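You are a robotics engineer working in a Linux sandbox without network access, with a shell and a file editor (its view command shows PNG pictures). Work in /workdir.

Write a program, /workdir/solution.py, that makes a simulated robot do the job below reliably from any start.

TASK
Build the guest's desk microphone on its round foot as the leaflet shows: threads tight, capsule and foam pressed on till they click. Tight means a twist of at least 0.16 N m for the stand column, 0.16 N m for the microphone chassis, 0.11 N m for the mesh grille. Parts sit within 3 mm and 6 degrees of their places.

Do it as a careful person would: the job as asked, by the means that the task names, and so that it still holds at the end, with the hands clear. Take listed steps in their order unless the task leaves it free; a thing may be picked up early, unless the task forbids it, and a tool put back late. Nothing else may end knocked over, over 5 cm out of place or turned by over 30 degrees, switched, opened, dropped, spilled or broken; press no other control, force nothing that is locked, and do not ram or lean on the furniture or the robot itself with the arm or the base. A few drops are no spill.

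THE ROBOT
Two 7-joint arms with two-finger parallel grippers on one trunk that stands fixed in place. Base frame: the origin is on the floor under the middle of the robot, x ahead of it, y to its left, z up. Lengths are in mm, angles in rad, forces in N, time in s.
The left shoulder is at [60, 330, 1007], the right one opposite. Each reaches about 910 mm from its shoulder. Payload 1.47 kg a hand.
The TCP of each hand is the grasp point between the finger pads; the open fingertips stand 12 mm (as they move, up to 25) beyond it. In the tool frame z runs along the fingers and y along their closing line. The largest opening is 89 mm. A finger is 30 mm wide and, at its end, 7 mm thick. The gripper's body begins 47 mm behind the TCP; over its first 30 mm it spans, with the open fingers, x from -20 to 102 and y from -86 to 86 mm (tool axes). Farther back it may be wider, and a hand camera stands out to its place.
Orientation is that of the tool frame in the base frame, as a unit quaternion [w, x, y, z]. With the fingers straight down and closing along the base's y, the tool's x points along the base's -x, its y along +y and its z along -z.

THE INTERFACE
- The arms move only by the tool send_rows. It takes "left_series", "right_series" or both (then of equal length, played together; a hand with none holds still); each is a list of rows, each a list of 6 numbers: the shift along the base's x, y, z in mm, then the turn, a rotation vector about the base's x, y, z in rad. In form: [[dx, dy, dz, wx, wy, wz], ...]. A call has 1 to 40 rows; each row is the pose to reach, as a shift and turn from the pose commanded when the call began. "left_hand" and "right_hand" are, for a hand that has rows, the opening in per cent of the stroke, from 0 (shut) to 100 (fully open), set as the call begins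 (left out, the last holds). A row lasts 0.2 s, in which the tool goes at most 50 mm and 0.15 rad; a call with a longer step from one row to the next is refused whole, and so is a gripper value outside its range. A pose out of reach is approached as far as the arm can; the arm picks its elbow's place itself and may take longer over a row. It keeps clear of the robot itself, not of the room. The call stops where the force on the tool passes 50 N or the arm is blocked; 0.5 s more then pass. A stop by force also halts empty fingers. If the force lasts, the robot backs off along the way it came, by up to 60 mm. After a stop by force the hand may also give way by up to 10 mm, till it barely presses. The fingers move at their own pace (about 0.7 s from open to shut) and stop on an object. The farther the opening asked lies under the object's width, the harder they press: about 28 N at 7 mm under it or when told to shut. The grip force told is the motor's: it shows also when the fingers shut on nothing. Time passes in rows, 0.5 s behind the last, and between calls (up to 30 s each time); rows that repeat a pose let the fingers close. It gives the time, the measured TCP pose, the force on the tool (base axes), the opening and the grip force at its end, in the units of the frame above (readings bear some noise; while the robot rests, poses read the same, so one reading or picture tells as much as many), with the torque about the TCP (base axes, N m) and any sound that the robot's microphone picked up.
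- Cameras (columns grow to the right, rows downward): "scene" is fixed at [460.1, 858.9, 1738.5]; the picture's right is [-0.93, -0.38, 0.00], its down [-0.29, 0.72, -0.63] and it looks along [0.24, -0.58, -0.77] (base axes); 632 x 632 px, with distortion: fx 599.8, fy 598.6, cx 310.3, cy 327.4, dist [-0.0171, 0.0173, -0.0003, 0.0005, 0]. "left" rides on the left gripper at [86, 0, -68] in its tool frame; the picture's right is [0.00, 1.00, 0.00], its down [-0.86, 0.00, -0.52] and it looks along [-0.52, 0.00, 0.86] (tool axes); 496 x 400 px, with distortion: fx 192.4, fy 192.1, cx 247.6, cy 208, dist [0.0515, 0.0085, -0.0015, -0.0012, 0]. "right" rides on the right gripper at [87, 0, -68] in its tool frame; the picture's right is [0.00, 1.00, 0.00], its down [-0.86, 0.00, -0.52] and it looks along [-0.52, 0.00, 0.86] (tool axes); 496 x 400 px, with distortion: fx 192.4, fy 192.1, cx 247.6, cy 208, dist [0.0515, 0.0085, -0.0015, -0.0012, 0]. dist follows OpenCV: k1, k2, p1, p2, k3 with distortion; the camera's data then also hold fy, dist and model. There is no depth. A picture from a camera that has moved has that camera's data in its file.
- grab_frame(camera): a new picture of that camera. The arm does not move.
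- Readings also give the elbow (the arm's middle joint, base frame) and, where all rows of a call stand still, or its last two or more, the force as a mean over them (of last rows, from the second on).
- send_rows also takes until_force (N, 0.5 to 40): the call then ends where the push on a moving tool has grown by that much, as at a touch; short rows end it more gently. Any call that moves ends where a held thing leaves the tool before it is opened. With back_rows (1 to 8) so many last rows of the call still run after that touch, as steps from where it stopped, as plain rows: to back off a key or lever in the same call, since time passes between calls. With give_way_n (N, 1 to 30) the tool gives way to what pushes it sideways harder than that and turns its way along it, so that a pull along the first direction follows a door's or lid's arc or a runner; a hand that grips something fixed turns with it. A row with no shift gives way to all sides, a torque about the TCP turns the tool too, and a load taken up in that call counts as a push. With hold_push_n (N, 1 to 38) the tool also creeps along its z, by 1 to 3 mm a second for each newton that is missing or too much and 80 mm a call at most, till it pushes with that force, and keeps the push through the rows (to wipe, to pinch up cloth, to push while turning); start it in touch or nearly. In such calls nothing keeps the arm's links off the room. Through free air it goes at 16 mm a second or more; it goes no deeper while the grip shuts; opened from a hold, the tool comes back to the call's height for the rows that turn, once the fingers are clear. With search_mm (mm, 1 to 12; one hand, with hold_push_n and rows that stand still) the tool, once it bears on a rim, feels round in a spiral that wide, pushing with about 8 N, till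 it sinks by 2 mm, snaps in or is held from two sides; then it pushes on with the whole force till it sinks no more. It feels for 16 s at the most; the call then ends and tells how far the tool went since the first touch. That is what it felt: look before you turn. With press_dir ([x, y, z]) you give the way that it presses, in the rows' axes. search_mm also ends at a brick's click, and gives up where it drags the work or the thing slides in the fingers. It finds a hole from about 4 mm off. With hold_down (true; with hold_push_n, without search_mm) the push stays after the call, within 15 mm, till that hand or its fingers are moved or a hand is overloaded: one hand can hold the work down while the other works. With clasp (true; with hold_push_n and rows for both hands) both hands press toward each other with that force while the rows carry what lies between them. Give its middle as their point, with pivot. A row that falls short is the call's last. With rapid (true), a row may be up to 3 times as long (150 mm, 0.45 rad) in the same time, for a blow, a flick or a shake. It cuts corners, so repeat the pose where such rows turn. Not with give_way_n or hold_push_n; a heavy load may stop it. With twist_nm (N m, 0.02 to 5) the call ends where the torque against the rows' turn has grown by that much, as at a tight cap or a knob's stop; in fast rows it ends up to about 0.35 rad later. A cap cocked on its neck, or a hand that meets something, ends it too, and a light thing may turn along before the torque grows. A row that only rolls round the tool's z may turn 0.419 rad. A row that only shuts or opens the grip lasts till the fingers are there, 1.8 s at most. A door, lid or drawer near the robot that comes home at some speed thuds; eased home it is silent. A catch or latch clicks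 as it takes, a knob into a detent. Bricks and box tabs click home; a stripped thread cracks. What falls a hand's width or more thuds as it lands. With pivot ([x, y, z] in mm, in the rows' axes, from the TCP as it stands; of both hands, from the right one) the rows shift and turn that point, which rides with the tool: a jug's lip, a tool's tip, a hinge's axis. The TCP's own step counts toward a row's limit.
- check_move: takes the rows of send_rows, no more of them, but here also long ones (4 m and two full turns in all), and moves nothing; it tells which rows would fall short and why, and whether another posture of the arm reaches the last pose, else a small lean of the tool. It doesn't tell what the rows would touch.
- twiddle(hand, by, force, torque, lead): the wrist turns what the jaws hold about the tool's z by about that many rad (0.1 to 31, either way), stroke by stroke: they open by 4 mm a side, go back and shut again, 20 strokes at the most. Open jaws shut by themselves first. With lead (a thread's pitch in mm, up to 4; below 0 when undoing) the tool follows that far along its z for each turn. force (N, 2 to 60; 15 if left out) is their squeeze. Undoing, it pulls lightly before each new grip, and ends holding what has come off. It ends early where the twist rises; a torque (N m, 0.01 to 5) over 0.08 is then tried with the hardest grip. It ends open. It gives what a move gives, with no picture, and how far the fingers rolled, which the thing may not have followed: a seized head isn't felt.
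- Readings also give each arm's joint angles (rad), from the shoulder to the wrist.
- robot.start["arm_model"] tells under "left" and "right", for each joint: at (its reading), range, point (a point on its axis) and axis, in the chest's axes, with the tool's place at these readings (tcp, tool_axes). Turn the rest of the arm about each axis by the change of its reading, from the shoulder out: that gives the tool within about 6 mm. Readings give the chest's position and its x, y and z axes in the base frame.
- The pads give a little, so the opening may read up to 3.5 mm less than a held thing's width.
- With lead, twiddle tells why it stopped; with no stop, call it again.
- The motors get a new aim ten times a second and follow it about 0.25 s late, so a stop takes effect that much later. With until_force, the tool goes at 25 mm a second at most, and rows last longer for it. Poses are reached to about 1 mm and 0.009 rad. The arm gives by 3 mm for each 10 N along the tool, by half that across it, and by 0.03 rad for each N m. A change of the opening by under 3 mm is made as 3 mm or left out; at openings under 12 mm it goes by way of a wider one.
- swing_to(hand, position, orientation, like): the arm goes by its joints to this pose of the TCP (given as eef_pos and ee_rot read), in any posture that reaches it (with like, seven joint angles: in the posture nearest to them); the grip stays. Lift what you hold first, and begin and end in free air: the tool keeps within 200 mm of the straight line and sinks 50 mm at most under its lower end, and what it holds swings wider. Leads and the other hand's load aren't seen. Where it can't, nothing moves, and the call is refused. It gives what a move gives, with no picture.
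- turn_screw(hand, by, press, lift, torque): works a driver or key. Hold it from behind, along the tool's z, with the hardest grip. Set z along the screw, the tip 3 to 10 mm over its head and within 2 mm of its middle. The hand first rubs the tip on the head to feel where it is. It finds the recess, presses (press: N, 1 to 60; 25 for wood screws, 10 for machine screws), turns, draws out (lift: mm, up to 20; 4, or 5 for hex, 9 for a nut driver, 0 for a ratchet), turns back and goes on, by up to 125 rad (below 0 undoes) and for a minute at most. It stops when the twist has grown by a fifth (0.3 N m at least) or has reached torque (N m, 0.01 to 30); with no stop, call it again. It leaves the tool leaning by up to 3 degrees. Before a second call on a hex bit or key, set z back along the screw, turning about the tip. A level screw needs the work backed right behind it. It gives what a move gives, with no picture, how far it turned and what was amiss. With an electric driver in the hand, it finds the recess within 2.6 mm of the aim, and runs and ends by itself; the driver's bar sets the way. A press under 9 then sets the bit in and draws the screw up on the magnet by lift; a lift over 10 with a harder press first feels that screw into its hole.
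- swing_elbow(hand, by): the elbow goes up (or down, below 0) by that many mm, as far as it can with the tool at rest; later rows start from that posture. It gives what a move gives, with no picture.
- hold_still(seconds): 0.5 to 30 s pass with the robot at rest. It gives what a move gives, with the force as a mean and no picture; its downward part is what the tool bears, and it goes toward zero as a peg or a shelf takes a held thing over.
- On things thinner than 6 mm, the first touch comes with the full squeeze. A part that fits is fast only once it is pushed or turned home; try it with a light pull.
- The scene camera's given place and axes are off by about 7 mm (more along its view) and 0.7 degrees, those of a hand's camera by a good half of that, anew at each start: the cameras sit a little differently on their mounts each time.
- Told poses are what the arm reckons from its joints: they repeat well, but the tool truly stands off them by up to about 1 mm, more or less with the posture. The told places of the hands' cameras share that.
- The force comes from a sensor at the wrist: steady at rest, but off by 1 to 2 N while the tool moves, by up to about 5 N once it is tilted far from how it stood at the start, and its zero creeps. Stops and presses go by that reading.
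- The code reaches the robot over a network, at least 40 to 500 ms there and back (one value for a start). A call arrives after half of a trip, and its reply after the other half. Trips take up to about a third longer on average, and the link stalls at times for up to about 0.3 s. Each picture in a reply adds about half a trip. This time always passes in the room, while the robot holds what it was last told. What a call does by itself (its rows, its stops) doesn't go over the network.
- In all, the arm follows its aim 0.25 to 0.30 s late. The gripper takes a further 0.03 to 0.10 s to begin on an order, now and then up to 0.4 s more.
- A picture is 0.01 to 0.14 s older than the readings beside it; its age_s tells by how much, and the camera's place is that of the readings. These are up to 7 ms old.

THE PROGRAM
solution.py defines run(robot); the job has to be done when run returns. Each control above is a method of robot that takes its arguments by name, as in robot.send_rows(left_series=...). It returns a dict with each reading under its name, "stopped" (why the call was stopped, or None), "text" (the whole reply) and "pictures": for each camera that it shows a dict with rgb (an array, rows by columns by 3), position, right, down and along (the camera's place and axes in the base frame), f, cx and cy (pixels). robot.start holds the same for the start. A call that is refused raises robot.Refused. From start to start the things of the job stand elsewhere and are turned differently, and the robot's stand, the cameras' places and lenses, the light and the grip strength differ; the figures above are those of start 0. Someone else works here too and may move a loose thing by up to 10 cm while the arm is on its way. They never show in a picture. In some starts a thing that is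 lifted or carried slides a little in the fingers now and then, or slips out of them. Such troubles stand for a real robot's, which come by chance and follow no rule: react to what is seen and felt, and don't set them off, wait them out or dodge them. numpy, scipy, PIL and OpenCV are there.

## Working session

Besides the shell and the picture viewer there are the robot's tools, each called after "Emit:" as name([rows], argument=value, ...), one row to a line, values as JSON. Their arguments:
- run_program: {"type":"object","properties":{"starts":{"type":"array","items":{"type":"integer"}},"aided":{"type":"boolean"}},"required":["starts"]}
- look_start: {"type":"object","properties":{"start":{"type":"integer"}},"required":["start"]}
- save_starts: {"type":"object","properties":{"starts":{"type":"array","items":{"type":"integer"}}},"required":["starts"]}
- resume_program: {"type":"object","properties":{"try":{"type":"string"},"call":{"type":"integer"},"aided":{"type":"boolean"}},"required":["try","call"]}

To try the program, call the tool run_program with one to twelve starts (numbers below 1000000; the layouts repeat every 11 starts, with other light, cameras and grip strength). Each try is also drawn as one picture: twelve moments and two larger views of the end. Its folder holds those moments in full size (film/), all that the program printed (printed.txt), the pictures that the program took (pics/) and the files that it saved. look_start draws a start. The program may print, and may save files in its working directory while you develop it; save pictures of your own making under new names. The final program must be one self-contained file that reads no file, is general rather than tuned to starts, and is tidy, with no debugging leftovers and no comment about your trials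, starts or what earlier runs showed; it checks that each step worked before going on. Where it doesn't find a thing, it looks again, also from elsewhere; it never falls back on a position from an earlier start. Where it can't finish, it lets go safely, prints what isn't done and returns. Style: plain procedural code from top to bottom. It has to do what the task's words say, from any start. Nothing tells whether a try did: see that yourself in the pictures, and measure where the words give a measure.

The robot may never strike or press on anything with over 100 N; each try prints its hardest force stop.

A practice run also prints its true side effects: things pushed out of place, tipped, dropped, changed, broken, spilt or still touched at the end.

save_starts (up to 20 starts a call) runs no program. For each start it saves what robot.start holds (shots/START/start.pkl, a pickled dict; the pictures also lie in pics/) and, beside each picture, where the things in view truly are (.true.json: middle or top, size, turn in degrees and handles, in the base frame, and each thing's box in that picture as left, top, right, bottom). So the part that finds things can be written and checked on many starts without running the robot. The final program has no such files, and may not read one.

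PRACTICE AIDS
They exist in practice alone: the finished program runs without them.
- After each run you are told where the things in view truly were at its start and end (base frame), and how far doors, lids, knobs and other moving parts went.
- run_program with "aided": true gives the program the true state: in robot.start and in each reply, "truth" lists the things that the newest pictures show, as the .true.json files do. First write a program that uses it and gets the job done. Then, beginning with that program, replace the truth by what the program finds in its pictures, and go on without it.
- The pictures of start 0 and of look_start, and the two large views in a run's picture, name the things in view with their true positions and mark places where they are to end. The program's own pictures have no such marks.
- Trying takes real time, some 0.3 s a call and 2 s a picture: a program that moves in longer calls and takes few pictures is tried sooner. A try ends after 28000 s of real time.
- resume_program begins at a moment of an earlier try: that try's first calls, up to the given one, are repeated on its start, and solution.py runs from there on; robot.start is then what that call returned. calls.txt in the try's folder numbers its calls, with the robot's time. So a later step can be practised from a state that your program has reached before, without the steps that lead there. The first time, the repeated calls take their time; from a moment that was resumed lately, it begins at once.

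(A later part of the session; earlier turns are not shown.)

View /workdir/w/a.png

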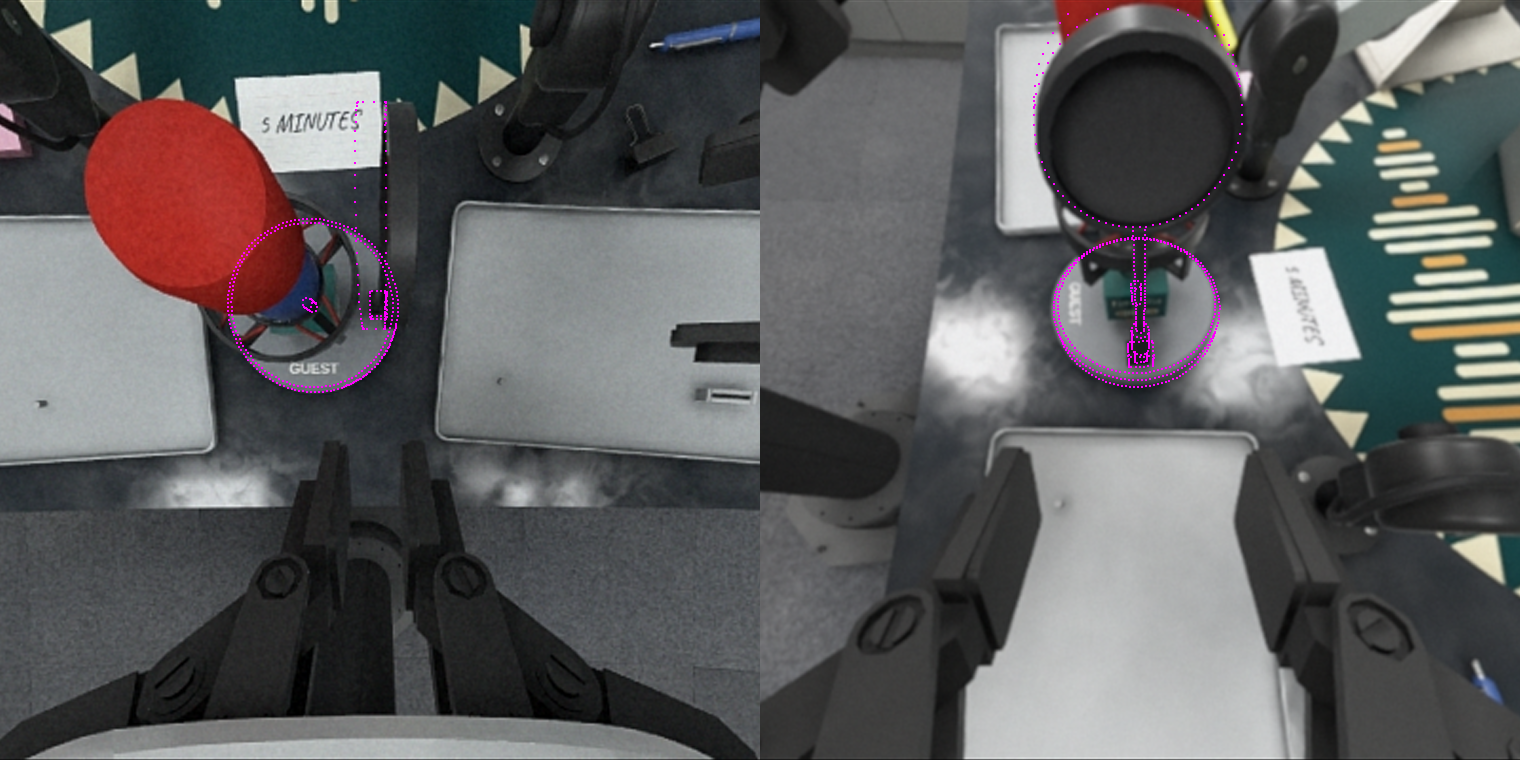

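```bash
cd /workdir && wc -l src/* && cat mk.sh && cat w/mkr.py
```

```text
   72 src/d.py
  173 src/f.py
  313 src/m.py
  757 src/s.py
  197 src/v.py
 1512 total
cd /workdir; if [ "$1" = d ]; then cat src/m.py src/v.py src/f.py src/s.py src/d.py > solution.py; else cat src/m.py src/v.py src/f.py src/s.py > solution.py; fi; python3 -c "import solution"; rm -rf __pycache__; wc -l solution.py
import sys,pickle,base64,re
run,part=sys.argv[1:3]
log=open(f'/workdir/runs/{run}/log.txt').read()
call=int(re.search(r'^ *(\d+) +\d+ ===== '+part,log,re.M)[1])
st=pickle.load(open(f'/workdir/runs/{run}/snap.pkl','rb'))[call]
src=''.join(open(f'/workdir/src/{f}.py').read() for f in 'mvfsd')
src+='\nimport base64\nST=pickle.loads(base64.b64decode(%r))\nFROM=%r\n'%(base64.b64encode(pickle.dumps(st)),part)
import os
src+='LOST=%r\n'%bool(os.environ.get('LOST'))
src+='''
def rest():
    working = PART[FROM]['hand']
    for name, part in list(PART.items())[list(PART).index(FROM):]:
        if part['hand'] != working:
            withdraw(working); working = part['hand']
        fit(name)
    withdraw(working)
def build():
    state.update(ST)
    if LOST: state['loose'][FROM] = None
    rest()
'''
if len(sys.argv)>3: src+=open(sys.argv[3]).read()
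open('/workdir/solution.py','w').write(src); print('call',call)
```

```bash
cd /workdir && cat src/m.py
```

```text
"""Builds the guest's desk microphone on its round foot.

Lengths are in mm and angles in rad. A hand's pose is (x, y, z, yaw, pitch). A thing's place is
(axes, origin), with the origin in the middle of its underside.
"""
import re

import cv2
import numpy as np
from scipy.spatial.transform import Rotation

SIDE = {'left': 1, 'right': -1}
SHOULDER = {hand: np.array([60., 330. * side, 1007.]) for hand, side in SIDE.items()}
DESK, TRAY, FOOT_TOP = 750., 754., 770.
UP = np.array([0., 0., 1.])

# The parts in the leaflet's order. 'grip' is the TCP's height over the part's underside, 'held' and 'clear' are
# the openings on the part and off it. The underside meets the work at 'mouth', is known to have gone in below
# 'entered', comes to rest at 'touch' and ends at 'seat'.
COLUMNS = 'hand radius height grip held clear mouth entered touch seat'.split()
PART = {name: dict(zip(COLUMNS, row)) for name, row in dict(
    ring=('left', 21, 10, 25, 40, 62, 795, 783, 770, 770),
    column=('left', 12, 82, 58, 24, 50, 795, 789, 784, 780),
    cube=('left', 37, 36, 44, 52, 76, 862, 792, 780, 780),
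    mount=('left', 50, 42, 49, 36, 14, 862, 852, 842, 842),
    chassis=('right', 24, 88, 76, 39, 62, 862, 857.5, 853, 850),
    board=('right', 17, 54, 64, 2.3, 50, 938, 926, 905, 876),
    sleeve=('right', 24, 64, 61, 48, 70, 938, 873, 870, 870),
    capsule=('right', 18, 30, 42, 31.5, 56, 941, 935.5, 933, 932),
    grille=('right', 24, 50, 38, 47.5, 70, 962, 940.5, 937, 934),
    foam=('right', 30, 54, 41, 54, 82, 984, 975, 940, 940),
    screen=('left', 38, 228, 215, 9, 17, 792, 778, 770, 770)).items()}

state = {}


class Trouble(Exception):
    """A step did not go as it should."""


# Shapes

def turned(vector):
    return cv2.Rodrigues(np.asarray(vector, float))[0]


def wrap(angle, period=2 * np.pi):
    return (angle + period / 2) % period - period / 2


def drum(radius, bottom, top, bore=0., top_radius=None, at=(0, 0, 0), turn=(0, 0, 0)):
    return dict(radii=(radius, top_radius or radius), bore=bore, low=np.array([-1e3, -1e3, bottom]),
                high=np.array([1e3, 1e3, top]), at=np.array(at, float), turn=turned(turn))


def block(low, high, yaw=0.):
    return dict(low=np.minimum(low, high) * 1., high=np.maximum(low, high) * 1., at=np.zeros(3), turn=turned((0, 0, yaw)))


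QUARTERS = np.arange(4) * np.pi / 2
CORDS = [block((21, 19 * side, 35.5), (41, 22 * side, 38.5), a + .448 * side) for a in QUARTERS for side in (1, -1)]
SHAPE = dict(
    tray=[block((-160, -110, 0), (160, 110, 8))],
    foot=[drum(78, 0, 16), drum(78, 16, 20, top_radius=73.2), drum(4.3, 20, 44.5), block((53, -10.4, 20), (67.2, 10.4, 39.5))],
    ring=[drum(20.8, 0, 10, bore=5.3)],
    column=[drum(11.4, 0, 62.7), drum(4, 62.7, 81.7)],
    cube=[block((-26, -26, 0), (26, 26, 36)), drum(12.8, 0, 36)],
    mount=[drum(50, 30, 42, bore=46.3), drum(28.5, 33.5, 41, bore=26), drum(13.4, 0, 9), *CORDS,
           *[block((13.4, -3.8, 0), (50, 3.8, 3), a) for a in QUARTERS + np.pi / 4],
           *[block((47, -3.8, 3), (50, 3.8, 30), a) for a in QUARTERS + np.pi / 4]],
    chassis=[drum(24, 0, 20), drum(20.7, 20, 26), *[block((13.6, -5.5, 26), (19.3, 5.5, 85), a) for a in (0, np.pi)]],
    board=[block((-15.5, -1, 0), (15.5, 1, 54))],
    sleeve=[drum(24, 0, 63.5, bore=21)],
    capsule=[drum(18.2, 6, 14.3), drum(15.8, 14.3, 29)],
    grille=[drum(23.7, 0, 7), drum(23.3, 7, 45.3), drum(23.3, 45.3, 49.5, top_radius=21)],
    foam=[drum(29.2, 0, 46.5)],
    screen=[block((-3, -5, 0), (3, 5, 22)), drum(6.7, 22, 50), drum(3, 50, 152),
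            drum(38, -4.5, 4.5, at=(0, 0, 190), turn=(0, np.pi / 2, 0))])
SHAPE['socket'] = SHAPE['foot'][3:]


def standing(x, y, yaw=0., level=TRAY):
    return turned((0, 0, yaw)), np.array([x, y, level], float)


def shifted(place, shift=(0, 0, 0), turn=(0, 0, 0)):
    """A place moved and turned in its own axes."""
    return place[0] @ turned(turn), place[1] + place[0] @ shift


def heading(place):
    return np.arctan2(place[0][1, 0], place[0][0, 0])


def seat(name):
    """Where a part belongs."""
    return shifted(state['foot'], (60 * (name == 'screen'), 0, PART[name]['seat'] - DESK), state['spin'].get(name, 0) * UP)


def things(*skipped):
    """The shapes and places of what is known to stand on the desk."""
    places = {'foot': state['foot'], **state['loose'], **{name: seat(name) for name in state['built']}}
    return [(SHAPE[name], place) for name, place in places.items() if place and name not in skipped]


def distance(solids, place, points):
    """How near the nearest of the points comes to a thing."""
    gaps = []
    for solid in solids:
        local = ((points - place[1]) @ place[0] - solid['at']) @ solid['turn']
        beyond = np.maximum(solid['low'] - local, local - solid['high'])
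        if 'radii' in solid:
            beyond[..., 0] = np.hypot(local[..., 0], local[..., 1]) - max(solid['radii'])
        gaps.append((beyond.clip(0) ** 2).sum(-1))
    return np.sqrt(np.min(gaps, 0))


# Moving

def tool_axes(yaw, pitch=0.):
    """Fingers down, the camera toward yaw, the fingers swung toward the camera's side by pitch."""
    c, s, cp, sp = np.cos(yaw), np.sin(yaw), np.cos(pitch), np.sin(pitch)
    return np.array([[c * cp, s, c * sp], [s * cp, -c, s * sp], [sp, 0, -cp]])


def tcp(hand):
    return np.array(state['reply'][hand + '_eef_pos'], float)


def axes(hand):
    return Rotation.from_quat(np.roll(state['reply'][hand + '_ee_rot'], -1)).as_matrix()


def width(hand):
    return state['reply'][hand + '_grip_width']


def squeeze(hand):
    return state['reply'][hand + '_grasp_force']


def push(hand):
    return state['reply'][hand + '_ft_force'][2]


def fingertip(opening):
    """How far the fingertips stand beyond the TCP."""
    return np.interp(opening, [0, 30, 48, 59, 75, 89], [24.5, 24, 22.8, 21, 17, 12])


def outward(hand, spot):
    return np.arctan2(spot[1] - SHOULDER[hand][1], spot[0] - SHOULDER[hand][0])


def pose(hand):
    spot, turn = tcp(hand), axes(hand)
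    ahead = outward(hand, spot)
    yaw = ahead + wrap(np.arctan2(turn[0, 1], -turn[1, 1]) - ahead)
    return np.r_[spot, yaw, np.arctan2(turn[2, 0], -turn[2, 2])]


def moved(goal, shift):
    return np.r_[goal[:3] + shift, goal[3:]]


def reachable(hand, goal, stretch=637., twist=2.65):
    along = tool_axes(*goal[3:])[:, 2]
    wrist = np.asarray(goal[:3]) - 247 * along - SHOULDER[hand]
    axial = wrist @ along
    return (np.hypot(axial, np.linalg.norm(wrist - axial * along) - 76) < stretch
            and abs(goal[3] - outward(hand, goal)) < twist)


def least_pitch(hand, spot, yaw, pitches=(0, .15, .3, .45, .6)):
    return next((pitch for pitch in pitches if reachable(hand, [*spot, yaw, pitch])), pitches[-1])


def send(hand, rows, opening=None, **options):
    """Sends rows; a stop that was not asked for is a trouble."""
    asked = bool(options)
    if opening is not None:
        options[hand + '_hand'] = float(np.clip(opening / .89, 0, 100))
    options[hand + '_series'] = np.asarray(rows, float).tolist()
    reply = state['reply'] = state['robot'].send_rows(**options)
    for sound in re.findall('snap|click|pop', ' '.join(re.findall('heard:.*', reply['text']))):
        state['clicked'] = sound != 'pop'
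    slipped = 'left the tool' in (reply['stopped'] or '')
    if state['held'] and not still_held(slipped):
        let_go(state['held']['hand'], state['held']['name'])
        raise Trouble('it slipped out of the fingers')
    if reply['stopped'] and not asked and not slipped:
        raise Trouble(reply['stopped'])
    if 'out of reach' in reply['text']:
        raise Trouble('the arm fell short of its goal')
    return reply


def between(start, goals, step, turn):
    poses = []
    for goal in np.atleast_2d(np.asarray(goals, float)):
        change = goal - start
        count = int(np.ceil(max(1e-3, np.linalg.norm(change[:3]) / step, np.linalg.norm(change[3:]) / turn)))
        poses += [start + change * (k + 1) / count for k in range(count)]
        start = goal
    return poses


def move(hand, goals, opening=None, step=40., **options):
    """Goes through the poses in straight lines, and tells whether it was stopped."""
    poses = between(pose(hand), goals, step, .135)
    for _ in range(12):
        rows = [np.zeros(6)]
        for goal in between(pose(hand), poses[:38], 48, .14)[:40]:
            turn = Rotation.from_matrix(tool_axes(*goal[3:]) @ axes(hand).T).as_rotvec()
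            if np.linalg.norm(turn - rows[-1][3:]) > np.pi:
                turn *= 1 - 2 * np.pi / np.linalg.norm(turn)
            rows.append(np.r_[goal[:3] - tcp(hand), turn])
        stopped = send(hand, rows[1:], opening, **options)['stopped']
        if stopped and 'left the tool' not in stopped:
            return True
        reached = np.linalg.norm((poses[:38] - pose(hand)) * [1, 1, 1, 100, 100], axis=1).argmin()
        poses = poses[reached if stopped else 38:]
        if not poses:
            return False
    raise Trouble('the move is stopped again and again')


def nudge(hand, shift, step=15., **options):
    """Shifts the commanded pose, and tells whether it was stopped."""
    count = min(40, int(np.linalg.norm(shift) // step) + 1)
    return bool(send(hand, np.outer(np.arange(1, count + 1) / count, np.r_[shift, 0, 0, 0]), **options)['stopped'])


def grip(hand, opening):
    send(hand, [np.zeros(6)], opening)


def load(hand):
    """What the resting hand bears."""
    send(hand, np.zeros((4, 6)))
    return -push(hand)


def roll(hand, angle, sink=0., step=.39, **options):
    """Turns the upright hand about its own axis, anticlockwise seen from above, and tells whether it was stopped."""
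    count = int(abs(angle) // step) + 1
    return bool(send(hand, np.outer(np.arange(1, count + 1) / count, [0, 0, -sink, 0, 0, angle]), **options)['stopped'])


def hand_spheres(opening):
    """The hand as spheres in its own axes: x, y, z, radius."""
    spheres = [(60, 0, -85, 18), (95, 0, -82, 19), (-42, 0, -100, 20), (0, 0, -190, 42), (0, 0, -240, 45)]
    for side in (1, -1):
        spheres += [(x, side * (opening / 2 + 5), z, 7) for x in (-9, 9) for z in (17, 2, -13)]
        spheres += [(0, side * (opening / 2 + 18), -30, 15), (0, side * (38 + .42 * opening), -58, 16),
                    (0, side * 20, -68, 24), (0, side * 24, -100, 30), (0, side * 16, -145, 38)]
    return np.array(spheres, float)


def gaps(poses, spheres, *skipped):
    """The least gap, over these poses, to all that stands behind the trays and to each known thing."""
    centres = np.array([p[:3] + spheres[:, :3] @ tool_axes(*p[3:]).T for p in poses])
    behind = np.hypot((state['far'] - centres[..., 0]).clip(0), (centres[..., 2] - 930).clip(0))
    return (np.array([behind] + [distance(solids, place, centres) for solids, place in things(*skipped)]) - spheres[:, 3]).min((1, 2))


def clearance(poses, spheres, *skipped):
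    return gaps(poses, spheres, *skipped).min()


def route(hand, goal, spheres):
    """The shortest of some simple ways to a pose that keeps clear of the things; else the clearest."""
    start, ways = pose(hand), []
    for level in [start[2], start[2] + 30, *np.arange(goal[2], 1080, 30)]:
        first, last = np.r_[start[:2], level, start[3:]], np.r_[goal[:2], level, goal[3:]]
        ways += [[last], [first, last]]
        for lane in min(start[0], goal[0]) - np.array([0, 50, 100, 160]):
            ways.append([first, np.r_[lane, first[1:]], np.r_[lane, last[1:]], last])
            ways.append([np.r_[lane, first[1:]], np.r_[lane, last[1:]], last])
    ways = [[b for a, b in zip([start] + way, way + [goal]) if np.abs(a - b).max() > .01] or [goal] for way in ways]
    ways = [way for way in ways if all(reachable(hand, p, 645, 2.9) for p in way[:-1])] + [[goal]]
    ways.sort(key=lambda way: len(between(start, way, 10, .035)))
    wanted, spare = np.minimum(22., gaps([start, goal], spheres) - 1), []
    for way in ways:
        spare.append((gaps(between(start, way, 15, .14), spheres) - wanted).min())
        if spare[-1] >= 0:
            break
    return ways[np.argmax(spare)]


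def unfold(hand):
    """Raises the hand and brings the arm into its working posture."""
    x, y, z, yaw, pitch = pose(hand)
    move(hand, [min(x, 430), y, max(z, 1060), yaw, pitch])
    turn = np.roll(Rotation.from_matrix(tool_axes(0, .35)).as_quat(), 1)
    state['reply'] = state['robot'].swing_to(hand=hand, position=[500., 370. * SIDE[hand], 1060.],
                                             orientation=turn.tolist(), like=[0, -.4, 0, 2., 0, 1.9, 0])


def travel(hand, goal, opening=None):
    """Goes to a pose, round the things in the way. A level hand comes upright by its joints, lest the wrist flip."""
    if pose(hand)[4] > 1 > goal[4]:
        unfold(hand)
    spheres = hand_spheres(max(opening or 0, width(hand)))
    if state['held'] and state['held']['hand'] == hand:
        part, (turn, origin) = PART[state['held']['name']], state['held']['place']
        rim = [(part['radius'] * np.cos(a), part['radius'] * np.sin(a), z) for a in np.arange(12) * np.pi / 6 for z in (0, part['height'])]
        spheres = np.r_[spheres, np.c_[rim @ turn.T + origin, np.full(24, 2)]]
    move(hand, route(hand, np.asarray(goal, float), spheres), opening, 25 if state['held'] else 40)


def withdraw(hand):
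    travel(hand, [430, 330 * SIDE[hand], 1000, 0, .2])
```

```bash
cd /workdir && sed -n 1,380p src/s.py
```

```text
# Getting ready

FINDING_ORDER = 'ring cube mount screen column foam sleeve capsule board grille chassis'.split()
SEEN = .1


def overview(hand, attempt):
    """Pictures of the hand's half of the desk from above, from other spots at each attempt."""
    views = []
    for x, y, pitch in (500, 380, .55), (400, 250, .75), (590, 270, .5), (560, 80, .55):
        move(hand, [x - 25 * attempt, (y + 30 * attempt) * SIDE[hand], 1035, 0, pitch], 89)
        views.append(picture(hand))
    return views


def map_parts(hand, views):
    """Finds the hand's parts on and round its tray, and tells whether it found them all."""
    turn, origin = state['trays'][hand]
    names = [name for name in FINDING_ORDER if PART[name]['hand'] == hand and name not in state['built']]
    for name in names:
        best, state['loose'][name] = 0, None
        for spots, least in (level_grid(156, 106, 4), SEEN / 2), (level_grid(300, 220, 5), SEEN):
            score, place = find_part(views, name, spots @ turn.T + origin)
            if score > max(best, least):
                best, state['loose'][name] = 1.5 * score, place
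            if score > 1.7 * SEEN:
                break
    return all(state['loose'][name] for name in names)


def survey(hand):
    """Finds the hand's tray, its parts and the foot."""
    for attempt in range(3):
        views = overview(hand, attempt)
        tray = find_tray(views, hand)
        if not tray:
            continue
        floor = FILLING['tray'] @ tray[0].T + tray[1]
        white = np.median(np.vstack([sample(view['smooth'], project(view, floor[in_sight(view, floor)])) for view in views]), 0)
        state['white'][hand] = white / white.mean()
        state['mount'][hand][:3] += camera(views[0])[0] @ UP * (DESK - tray[1][2])
        state['trays'][hand] = (tray[0], np.r_[tray[1][:2], DESK])
        state['far'] = max(origin[0] for _, origin in state['trays'].values()) + 135
        state['foot'] = find_foot(views[2:], [660, 0], 180) or state['foot']
        if (map_parts(hand, views) or attempt == 2) and (state['foot'] or hand == 'left'):
            return views
    raise Trouble('the foot or the %s tray is not to be seen' % hand)


def work_spot():
    """The spot straight in front of the foot at which both hands reach over the whole microphone."""
    spot = state['foot'][1][:2].copy()
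    while not all(reachable(hand, [*spot, z, outward(hand, spot), 0]) for hand, z in (('left', 950), ('right', 1035))):
        spot[0] -= 2
    return spot


def draw_foot_near(hand):
    """Slides the bare foot into reach by its stud."""
    for _ in range(4):
        stud, yaw = state['foot'][1], outward(hand, state['foot'][1])
        if stud[0] - work_spot()[0] < 7:
            return
        pitch = least_pitch(hand, [*stud[:2], 840], yaw)
        hold = np.r_[stud + (36 + 12 * pitch) * UP - 12 * tool_axes(yaw, pitch)[:, 2], yaw, pitch]
        travel(hand, moved(hold, 45 * UP), 50)
        state['foot'] = find_foot([picture(hand)], stud, 110) or state['foot']
        shift = state['foot'][1] - stud
        if np.linalg.norm(shift) < 12:
            move(hand, [moved(hold, shift + 35 * UP), moved(hold, shift)], step=10, until_force=8)
            grip(hand, 0)
            start = tcp(hand)
            if width(hand) > 4:
                nudge(hand, [work_spot()[0] - state['foot'][1][0] - 4, 0, 0], 10)
            grip(hand, 50)
            state['foot'] = (state['foot'][0], state['foot'][1] + (tcp(hand) - start) * [1, 1, 0])
            state['drawn'] += start[0] - tcp(hand)[0]
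            nudge(hand, 45 * UP)
    raise Trouble('the foot did not come into reach')


def calibrate(hand):
    """Measures how the camera sits on the hand by looking at the bare foot from all round."""
    for least in .6, .55, .45:
        spot = state['foot'][1]
        above = np.r_[spot[:2], 960, outward(hand, spot), 0]
        travel(hand, above, 80)
        views = [picture(hand)]
        state['foot'] = find_foot(views, spot, 110) or state['foot']
        if np.linalg.norm(state['foot'][1] - spot) > 20:
            draw_foot_near(hand)
            continue
        for shift, turn in (-130, 0), (0, 2.1), (0, -4.2), (120, 0):
            if shift:
                nudge(hand, shift * UP, 40)
            else:
                roll(hand, turn)
            views.append(picture(hand))
        place = fit_mount(views, SHAPE['foot'], state['foot'], things('foot'))
        if agreement(views, SHAPE['foot'], place, things('foot'))[0] > least:
            state['foot'] = place
            return
    raise Trouble('the %s camera does not show the foot clearly' % hand)


# Picking up

# The mount is held by spreading the fingers inside it, and the foam must stay round.
LIGHTLY_HELD = 'mount', 'foam'
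# The holding hand's camera sees these only edge-on.
FLAT = 'board', 'screen'


def held_place(hand):
    turn, origin = state['held']['place']
    return axes(hand) @ turn, tcp(hand) + axes(hand) @ origin


def edge_grip(hand, place):
    """The pose that takes the fallen board by its long edges, with the camera toward its upper end if the wrist allows."""
    way = place[0][:, 2]
    ahead = outward(hand, place[1])
    yaw, pitch = ahead + wrap(np.arctan2(way[1], way[0]) - ahead), np.arcsin(way[2])
    if abs(yaw - ahead) > 2.5:
        yaw, pitch = ahead + wrap(yaw + np.pi - ahead), -pitch
    return np.r_[place[1] + 35 * way - 17 * tool_axes(yaw, pitch)[:, 2], yaw, pitch]


def plan_grip(hand, name):
    """The gripping pose that has most room and least tilt."""
    part, place, plans = PART[name], state['loose'][name], []
    if lies(place):
        if clearance([edge_grip(hand, place)], hand_spheres(42), name, 'foot') < -4:
            raise Trouble('there is no room for the hand where it lies')
        return edge_grip(hand, place)
    yaws = np.arange(-3.2, 3.3, .2)
    if name in PERIOD:
        yaws = heading(place) + np.pi / 2 * (name == 'chassis') + PERIOD[name] * np.arange(-4, 5)
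    for yaw in yaws:
        for pitch in 0, .15, -.15, .3, -.3, .45:
            lean = tool_axes(yaw, pitch)[:, 2] + UP
            hold = np.r_[place[1] + place[0][:, 2] * (part['grip'] + 10 * abs(pitch)) - 12 * lean, yaw, pitch]
            top = moved(hold, 55 * UP)
            if reachable(hand, top):
                room = min(25, clearance([hold] + between(hold, top, 14, 1), hand_spheres(max(part['clear'], part['held'])), name))
                awkward = name in PERIOD and abs(yaw - outward(hand, state['foot'][1])) > 2.45
                plans.append((room - 3 * abs(yaw - pose(hand)[3]) - 60 * abs(pitch) - 8 * awkward, hold))
    if not plans:
        raise Trouble('it stands out of reach')
    return max(plans, key=lambda plan: plan[0])[1]


def aside(hand, above, opening):
    """A pose near this one that shows the same spot from another side: turned if there is room, else shifted."""
    turns = [above + [0, 0, 10, turn, 0] for turn in (1.3, -1.3)]
    shifts = [moved(above, 25 * UP + tool_axes(above[3]) @ [x, y, 0]) for x in (0, -30) for y in (40, -40)]
    return max(turns + shifts, key=lambda goal: min(22, clearance(between(above, goal, 15, .15), hand_spheres(opening)))
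               + 100 * reachable(hand, goal) + 5 * (goal[3] != above[3]) - .5 * abs(goal[3] - pose(hand)[3]))


def approach(hand, name):
    """Looks at the part from two sides, until it is where it was thought to be; gives the gripping pose."""
    part = PART[name]
    rise = (part['height'] + 38 - part['grip']) * UP
    for _ in range(4):
        expected, hold = state['loose'][name], plan_grip(hand, name)
        views = []
        for goal in aside(hand, moved(hold, rise), part['clear']), moved(hold, rise):
            travel(hand, goal, part['clear'])
            views.append(picture(hand))
            score, place = find_part(views, name, level_grid(120, 120, 3) + expected[1], expected)
            if score < SEEN:
                raise Trouble('it is no longer where it was seen')
            state['loose'][name] = place
            if np.linalg.norm(place[1] - expected[1]) > 12:
                break
        else:
            if lies(place):
                return edge_grip(hand, place)
            if name == 'board' or fit_score(views[1:], name, place, things(name)) > .6 * score:
                spin = wrap(heading(place) - heading(expected), PERIOD[name]) if name in PERIOD else 0
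                return hold + np.r_[place[1] - expected[1] + (place[0] - expected[0])[:, 2] * part['grip'], spin, 0]
    raise Trouble('it does not stay in one place')


def settle(hand, spot, offset=(0, 0, 0), near=.9):
    """Brings a point of the tool over the spot, against the arm's stickiness."""
    for gain in 1, .5, .5:
        error = (spot - tcp(hand) - axes(hand) @ offset) * [1, 1, 0]
        if np.linalg.norm(error) < near:
            break
        nudge(hand, error * gain * (1 - .3 / np.linalg.norm(error)))


def closed_on(hand, size):
    return max(size - 4.5, 1) < width(hand) < size + 5.5


def still_held(doubted):
    """Whether the part is still in the fingers. Of a lightly held one only a picture tells."""
    name, hand = state['held']['name'], state['held']['hand']
    if name not in LIGHTLY_HELD:
        return closed_on(hand, state['held']['size']) and squeeze(hand) > 2
    slides = np.outer(np.arange(-5, 20), axes(hand)[:, 2])
    return not doubted or coverage([picture(hand)], name, held_place(hand), (), slides).max() > .4


def take_hold(hand, name, place):
    """Shuts the fingers on the standing part at this place."""
    size = PART[name]['held']
    grip(hand, size if name in LIGHTLY_HELD else 0)
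    if not closed_on(hand, size):
        raise Trouble('the fingers did not close on it')
    spin = wrap(heading(place) - pose(hand)[3]) if name in PERIOD else 0
    if name != 'mount':
        spin -= wrap(spin, np.pi / 2)
    turn, origin = tool_axes(0, pose(hand)[4]).T @ turned(spin * UP), (place[1] - tcp(hand)) @ axes(hand) * [1, 0, 1]
    state['held'] = dict(name=name, hand=hand, size=size, source=pose(hand), place=(turn, origin), bias=None)
    state['loose'][name] = None
    if name not in FLAT:
        turn, seen = see_held(hand, picture(hand), (turn, origin))
        state['held'].update(place=(turn, np.r_[seen[:2], origin[2]]), bias=(seen - origin) * UP)


def see_held(hand, view, expected):
    """The place of the held part in the tool's axes, as the picture shows it."""
    name, place, others = state['held']['name'], (axes(hand) @ expected[0], tcp(hand) + axes(hand) @ expected[1]), things()
    across = name not in ('board', 'foam')
    slides = level_grid(4 * across, 14, .5)[:, [0, 2, 1]]
    shifts, spins = slides @ axes(hand).T, (0, -.05, .05, -.1, .1) if name in ('cube', 'mount', 'chassis') else [0]
    places = [shifted(place, turn=spin * UP) for spin in spins]
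    scores = np.array([agreement([view], SHAPE[name], p, others, shifts) + .3 * coverage([view], name, p, others, shifts)
                       - np.abs(slides) @ [.02, 0, .004] - .2 * abs(spin) for p, spin in zip(places, spins)])
    which, where = np.unravel_index(scores.argmax(), scores.shape)
    freedom = np.abs(expected[0].T) @ [.3 * across, .2 * (name == 'mount'), 3]
    turn, origin = refine([view], SHAPE[name], (places[which][0], place[1] + shifts[where]),
                          [*freedom, 0, 0, .03 * any(spins)], others, (2, 1.5, 1.5))
    if np.linalg.norm(origin - place[1]) > 12 or fit_score([view], name, (turn, origin), others) < SEEN / 2:
        raise Trouble('it does not sit well in the fingers')
    return axes(hand).T @ turn, (origin - tcp(hand)) @ axes(hand)


def look_at_held(hand, view):
    """Follows a part that has slid or turned in the fingers, against how it looked when it was gripped."""
    (turn, origin), bias = state['held']['place'], state['held']['bias']
    if bias is not None:
        turn, seen = see_held(hand, view, (turn, origin + bias))
        state['held']['place'] = turn, seen - bias


def descend(hand, hold):
    if move(hand, hold, step=5, until_force=6) and tcp(hand)[2] > hold[2] + 3:
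        raise Trouble('the fingers met something on the way down')
    settle(hand, hold[:3])


def free_spot(hand):
    """The spot on the hand's tray that is farthest from all parts."""
    turn, origin = state['trays'][hand]
    taken = np.array([place[1] for place in state['loose'].values() if place])
    return max(level_grid(100, 50, 10) @ turn.T + origin, key=lambda spot: np.linalg.norm(taken - spot, axis=1).min())


def pick_up_fallen_board(hand, hold):
    """Takes the board by its edges and swings the hand level, so that the contacts point down; tells whether it did.

    The fingers close gently, or they would ride over it. If it lies badly, it is only shifted or turned round."""
    (turn, origin), room = state['loose']['board'], (free_spot(hand) - hold[:3]) * [1, 1, 0]
    move(hand, moved(hold, 25 * UP), 42)
    move(hand, hold, step=1.5, until_force=3)
    nudge(hand, -1.5 * UP)
    for opening in 33, 29.5:
        grip(hand, opening)
    if squeeze(hand) < 2:
        nudge(hand, 30 * room / np.linalg.norm(room), 3, until_force=12)
        nudge(hand, 30 * UP)
        return False
    place = np.round(axes(hand).T @ turn), ((origin - tcp(hand)) @ axes(hand) * [1, 0, 1]).clip(None, [50, 0, 23])
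    state['loose']['board'], state['held'] = None, dict(name='board', hand=hand, size=31, source=pose(hand), place=place, bias=None)
    move(hand, moved(hold, 30 * UP), step=10)
    if place[0][0, 2] < 0:
        travel(hand, np.r_[tcp(hand) + room, hold[3] - 2.5 * np.sign(hold[3] - outward(hand, hold)), 0])
        nudge(hand, -45 * UP, 2, until_force=3)
        state['loose']['board'] = held_place(hand)
        let_go(hand, 'board')
        nudge(hand, 30 * UP)
        return False
    for pitch in 0, np.pi / 2:
        travel(hand, np.r_[hold[:2] + room[:2], 950, wrap(heading(seat('board')) + np.pi / 2, np.pi), pitch])
    return True


def pick_up(hand, name):
    for _ in range(4):
        hold = approach(hand, name)
        if not lies(state['loose'][name]):
            move(hand, np.r_[hold[:2], tcp(hand)[2] - 8, hold[3:]])
            descend(hand, hold)
            take_hold(hand, name, state['loose'][name])
            move(hand, moved(pose(hand), 48 * UP), step=10)
            if name in LIGHTLY_HELD:
                look_at_held(hand, picture(hand))
            return
        if pick_up_fallen_board(hand, hold):
            return
    raise Trouble('it cannot be taken as it lies')


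# Fitting

# For each thread: the twist that counts as tight, the twist that it is turned to, and the push on it meanwhile.
# The push holds the foot still, and squeezes the ring so that the column stays tight under the later parts.
THREAD = dict(column=(.16, .25, 8), chassis=(.16, .33, 3), grille=(.11, .24, 3))
THREAD_TURN = 6 * np.pi
CLICKING = 'capsule', 'foam'
# Tightening the chassis carries it, and the mount under it, this far beyond whole turns.
LEAD = dict(mount=.055, chassis=.35)


def look_at_work(views, *occluders):
    """Finds the foot anew, with what is fixed on it."""
    rigid = [name for name in state['built'] if name in ('ring', 'column', 'chassis', 'capsule', 'grille')]
    solids = SHAPE['foot'] + [dict(solid, at=solid['at'] + (PART[name]['seat'] - DESK) * UP)
                              for name in rigid for solid in SHAPE[name] if 'radii' in solid]
    others, covers = things('foot', *rigid) + list(occluders), things('foot') + list(occluders)
    for shifts in level_grid(5, 5, 1), level_grid(110, 110, 2.5):
        shift = shifts[agreement(views, solids, state['foot'], others, shifts).argmax()]
        places = [shifted((state['foot'][0], state['foot'][1] + shift), turn=spin * UP) for spin in np.r_[0, -.8:.81:.05]]
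        place = places[np.argmax([fit_score(views, 'socket', p, covers) + .2 * (p is places[0]) for p in places])]
        place = refine(views, solids, place, [2, 2, 0, 0, 0, .01], others)
        if agreement(views, solids, place, others)[0] > .3:
            state['foot'] = place
            return
    raise Trouble('the foot is not to be seen')


def placing_pose(hand, level):
    """The pose that holds the part over its seat, rightly turned, with its underside at this level."""
    name, (turn, origin), yaw = state['held']['name'], state['held']['place'], pose(hand)[3]
    target, pitch = seat(name), np.arctan2(turn[0, 2], -turn[2, 2])
    ahead = outward(hand, target[1])
    if name in PERIOD:
        wanted = heading(target) + LEAD.get(name, 0)
        yaw += wrap(wanted - heading(held_place(hand)), PERIOD[name])
        yaw -= PERIOD[name] * np.sign(yaw - ahead) * (abs(yaw - ahead) > 2.6)
    else:
        yaw = ahead + np.clip(yaw - ahead, -1, 1 if abs(pitch) > .05 else 2.4)
    return np.r_[np.r_[target[1][:2], level] - tool_axes(yaw, pitch) @ origin, yaw, pitch]


def carrying_level(name):
    """The level at which a part's underside passes over the work."""
    return max(PART[name]['mouth'], 884 * (name == 'chassis')) + 16


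def bring_over(hand, name):
    """Carries the part over its seat and lines it up by what the camera shows of both. A level hand sees too little."""
    level = carrying_level(name)
    travel(hand, placing_pose(hand, level))
    for _ in range(3 if pose(hand)[4] < 1 else 0):
        view = picture(hand)
        look_at_held(hand, view)
        look_at_work([view], (SHAPE[name], held_place(hand)))
        goal = placing_pose(hand, level)
        near = np.linalg.norm(goal[:2] - tcp(hand)[:2]) < 4
        move(hand, goal, step=20)
        if near:
            break


def lower(hand, name):
    """Lowers the part until it rests, feeling round for the way in where it meets a rim; tells whether it went in."""
    part, spot = PART[name], seat(name)[1]
    probes = [(0, 0, 0)] * 2 + [(r * np.cos(a), r * np.sin(a), 0) for r, count in ((1.1, 6), (2.3, 10))
                                for a in pose(hand)[3] + np.arange(count) * 2 * np.pi / count]
    move(hand, placing_pose(hand, part['mouth'] + 4), step=5, until_force=4)
    for probe in probes:
        settle(hand, spot + probe, state['held']['place'][1], .5)
```

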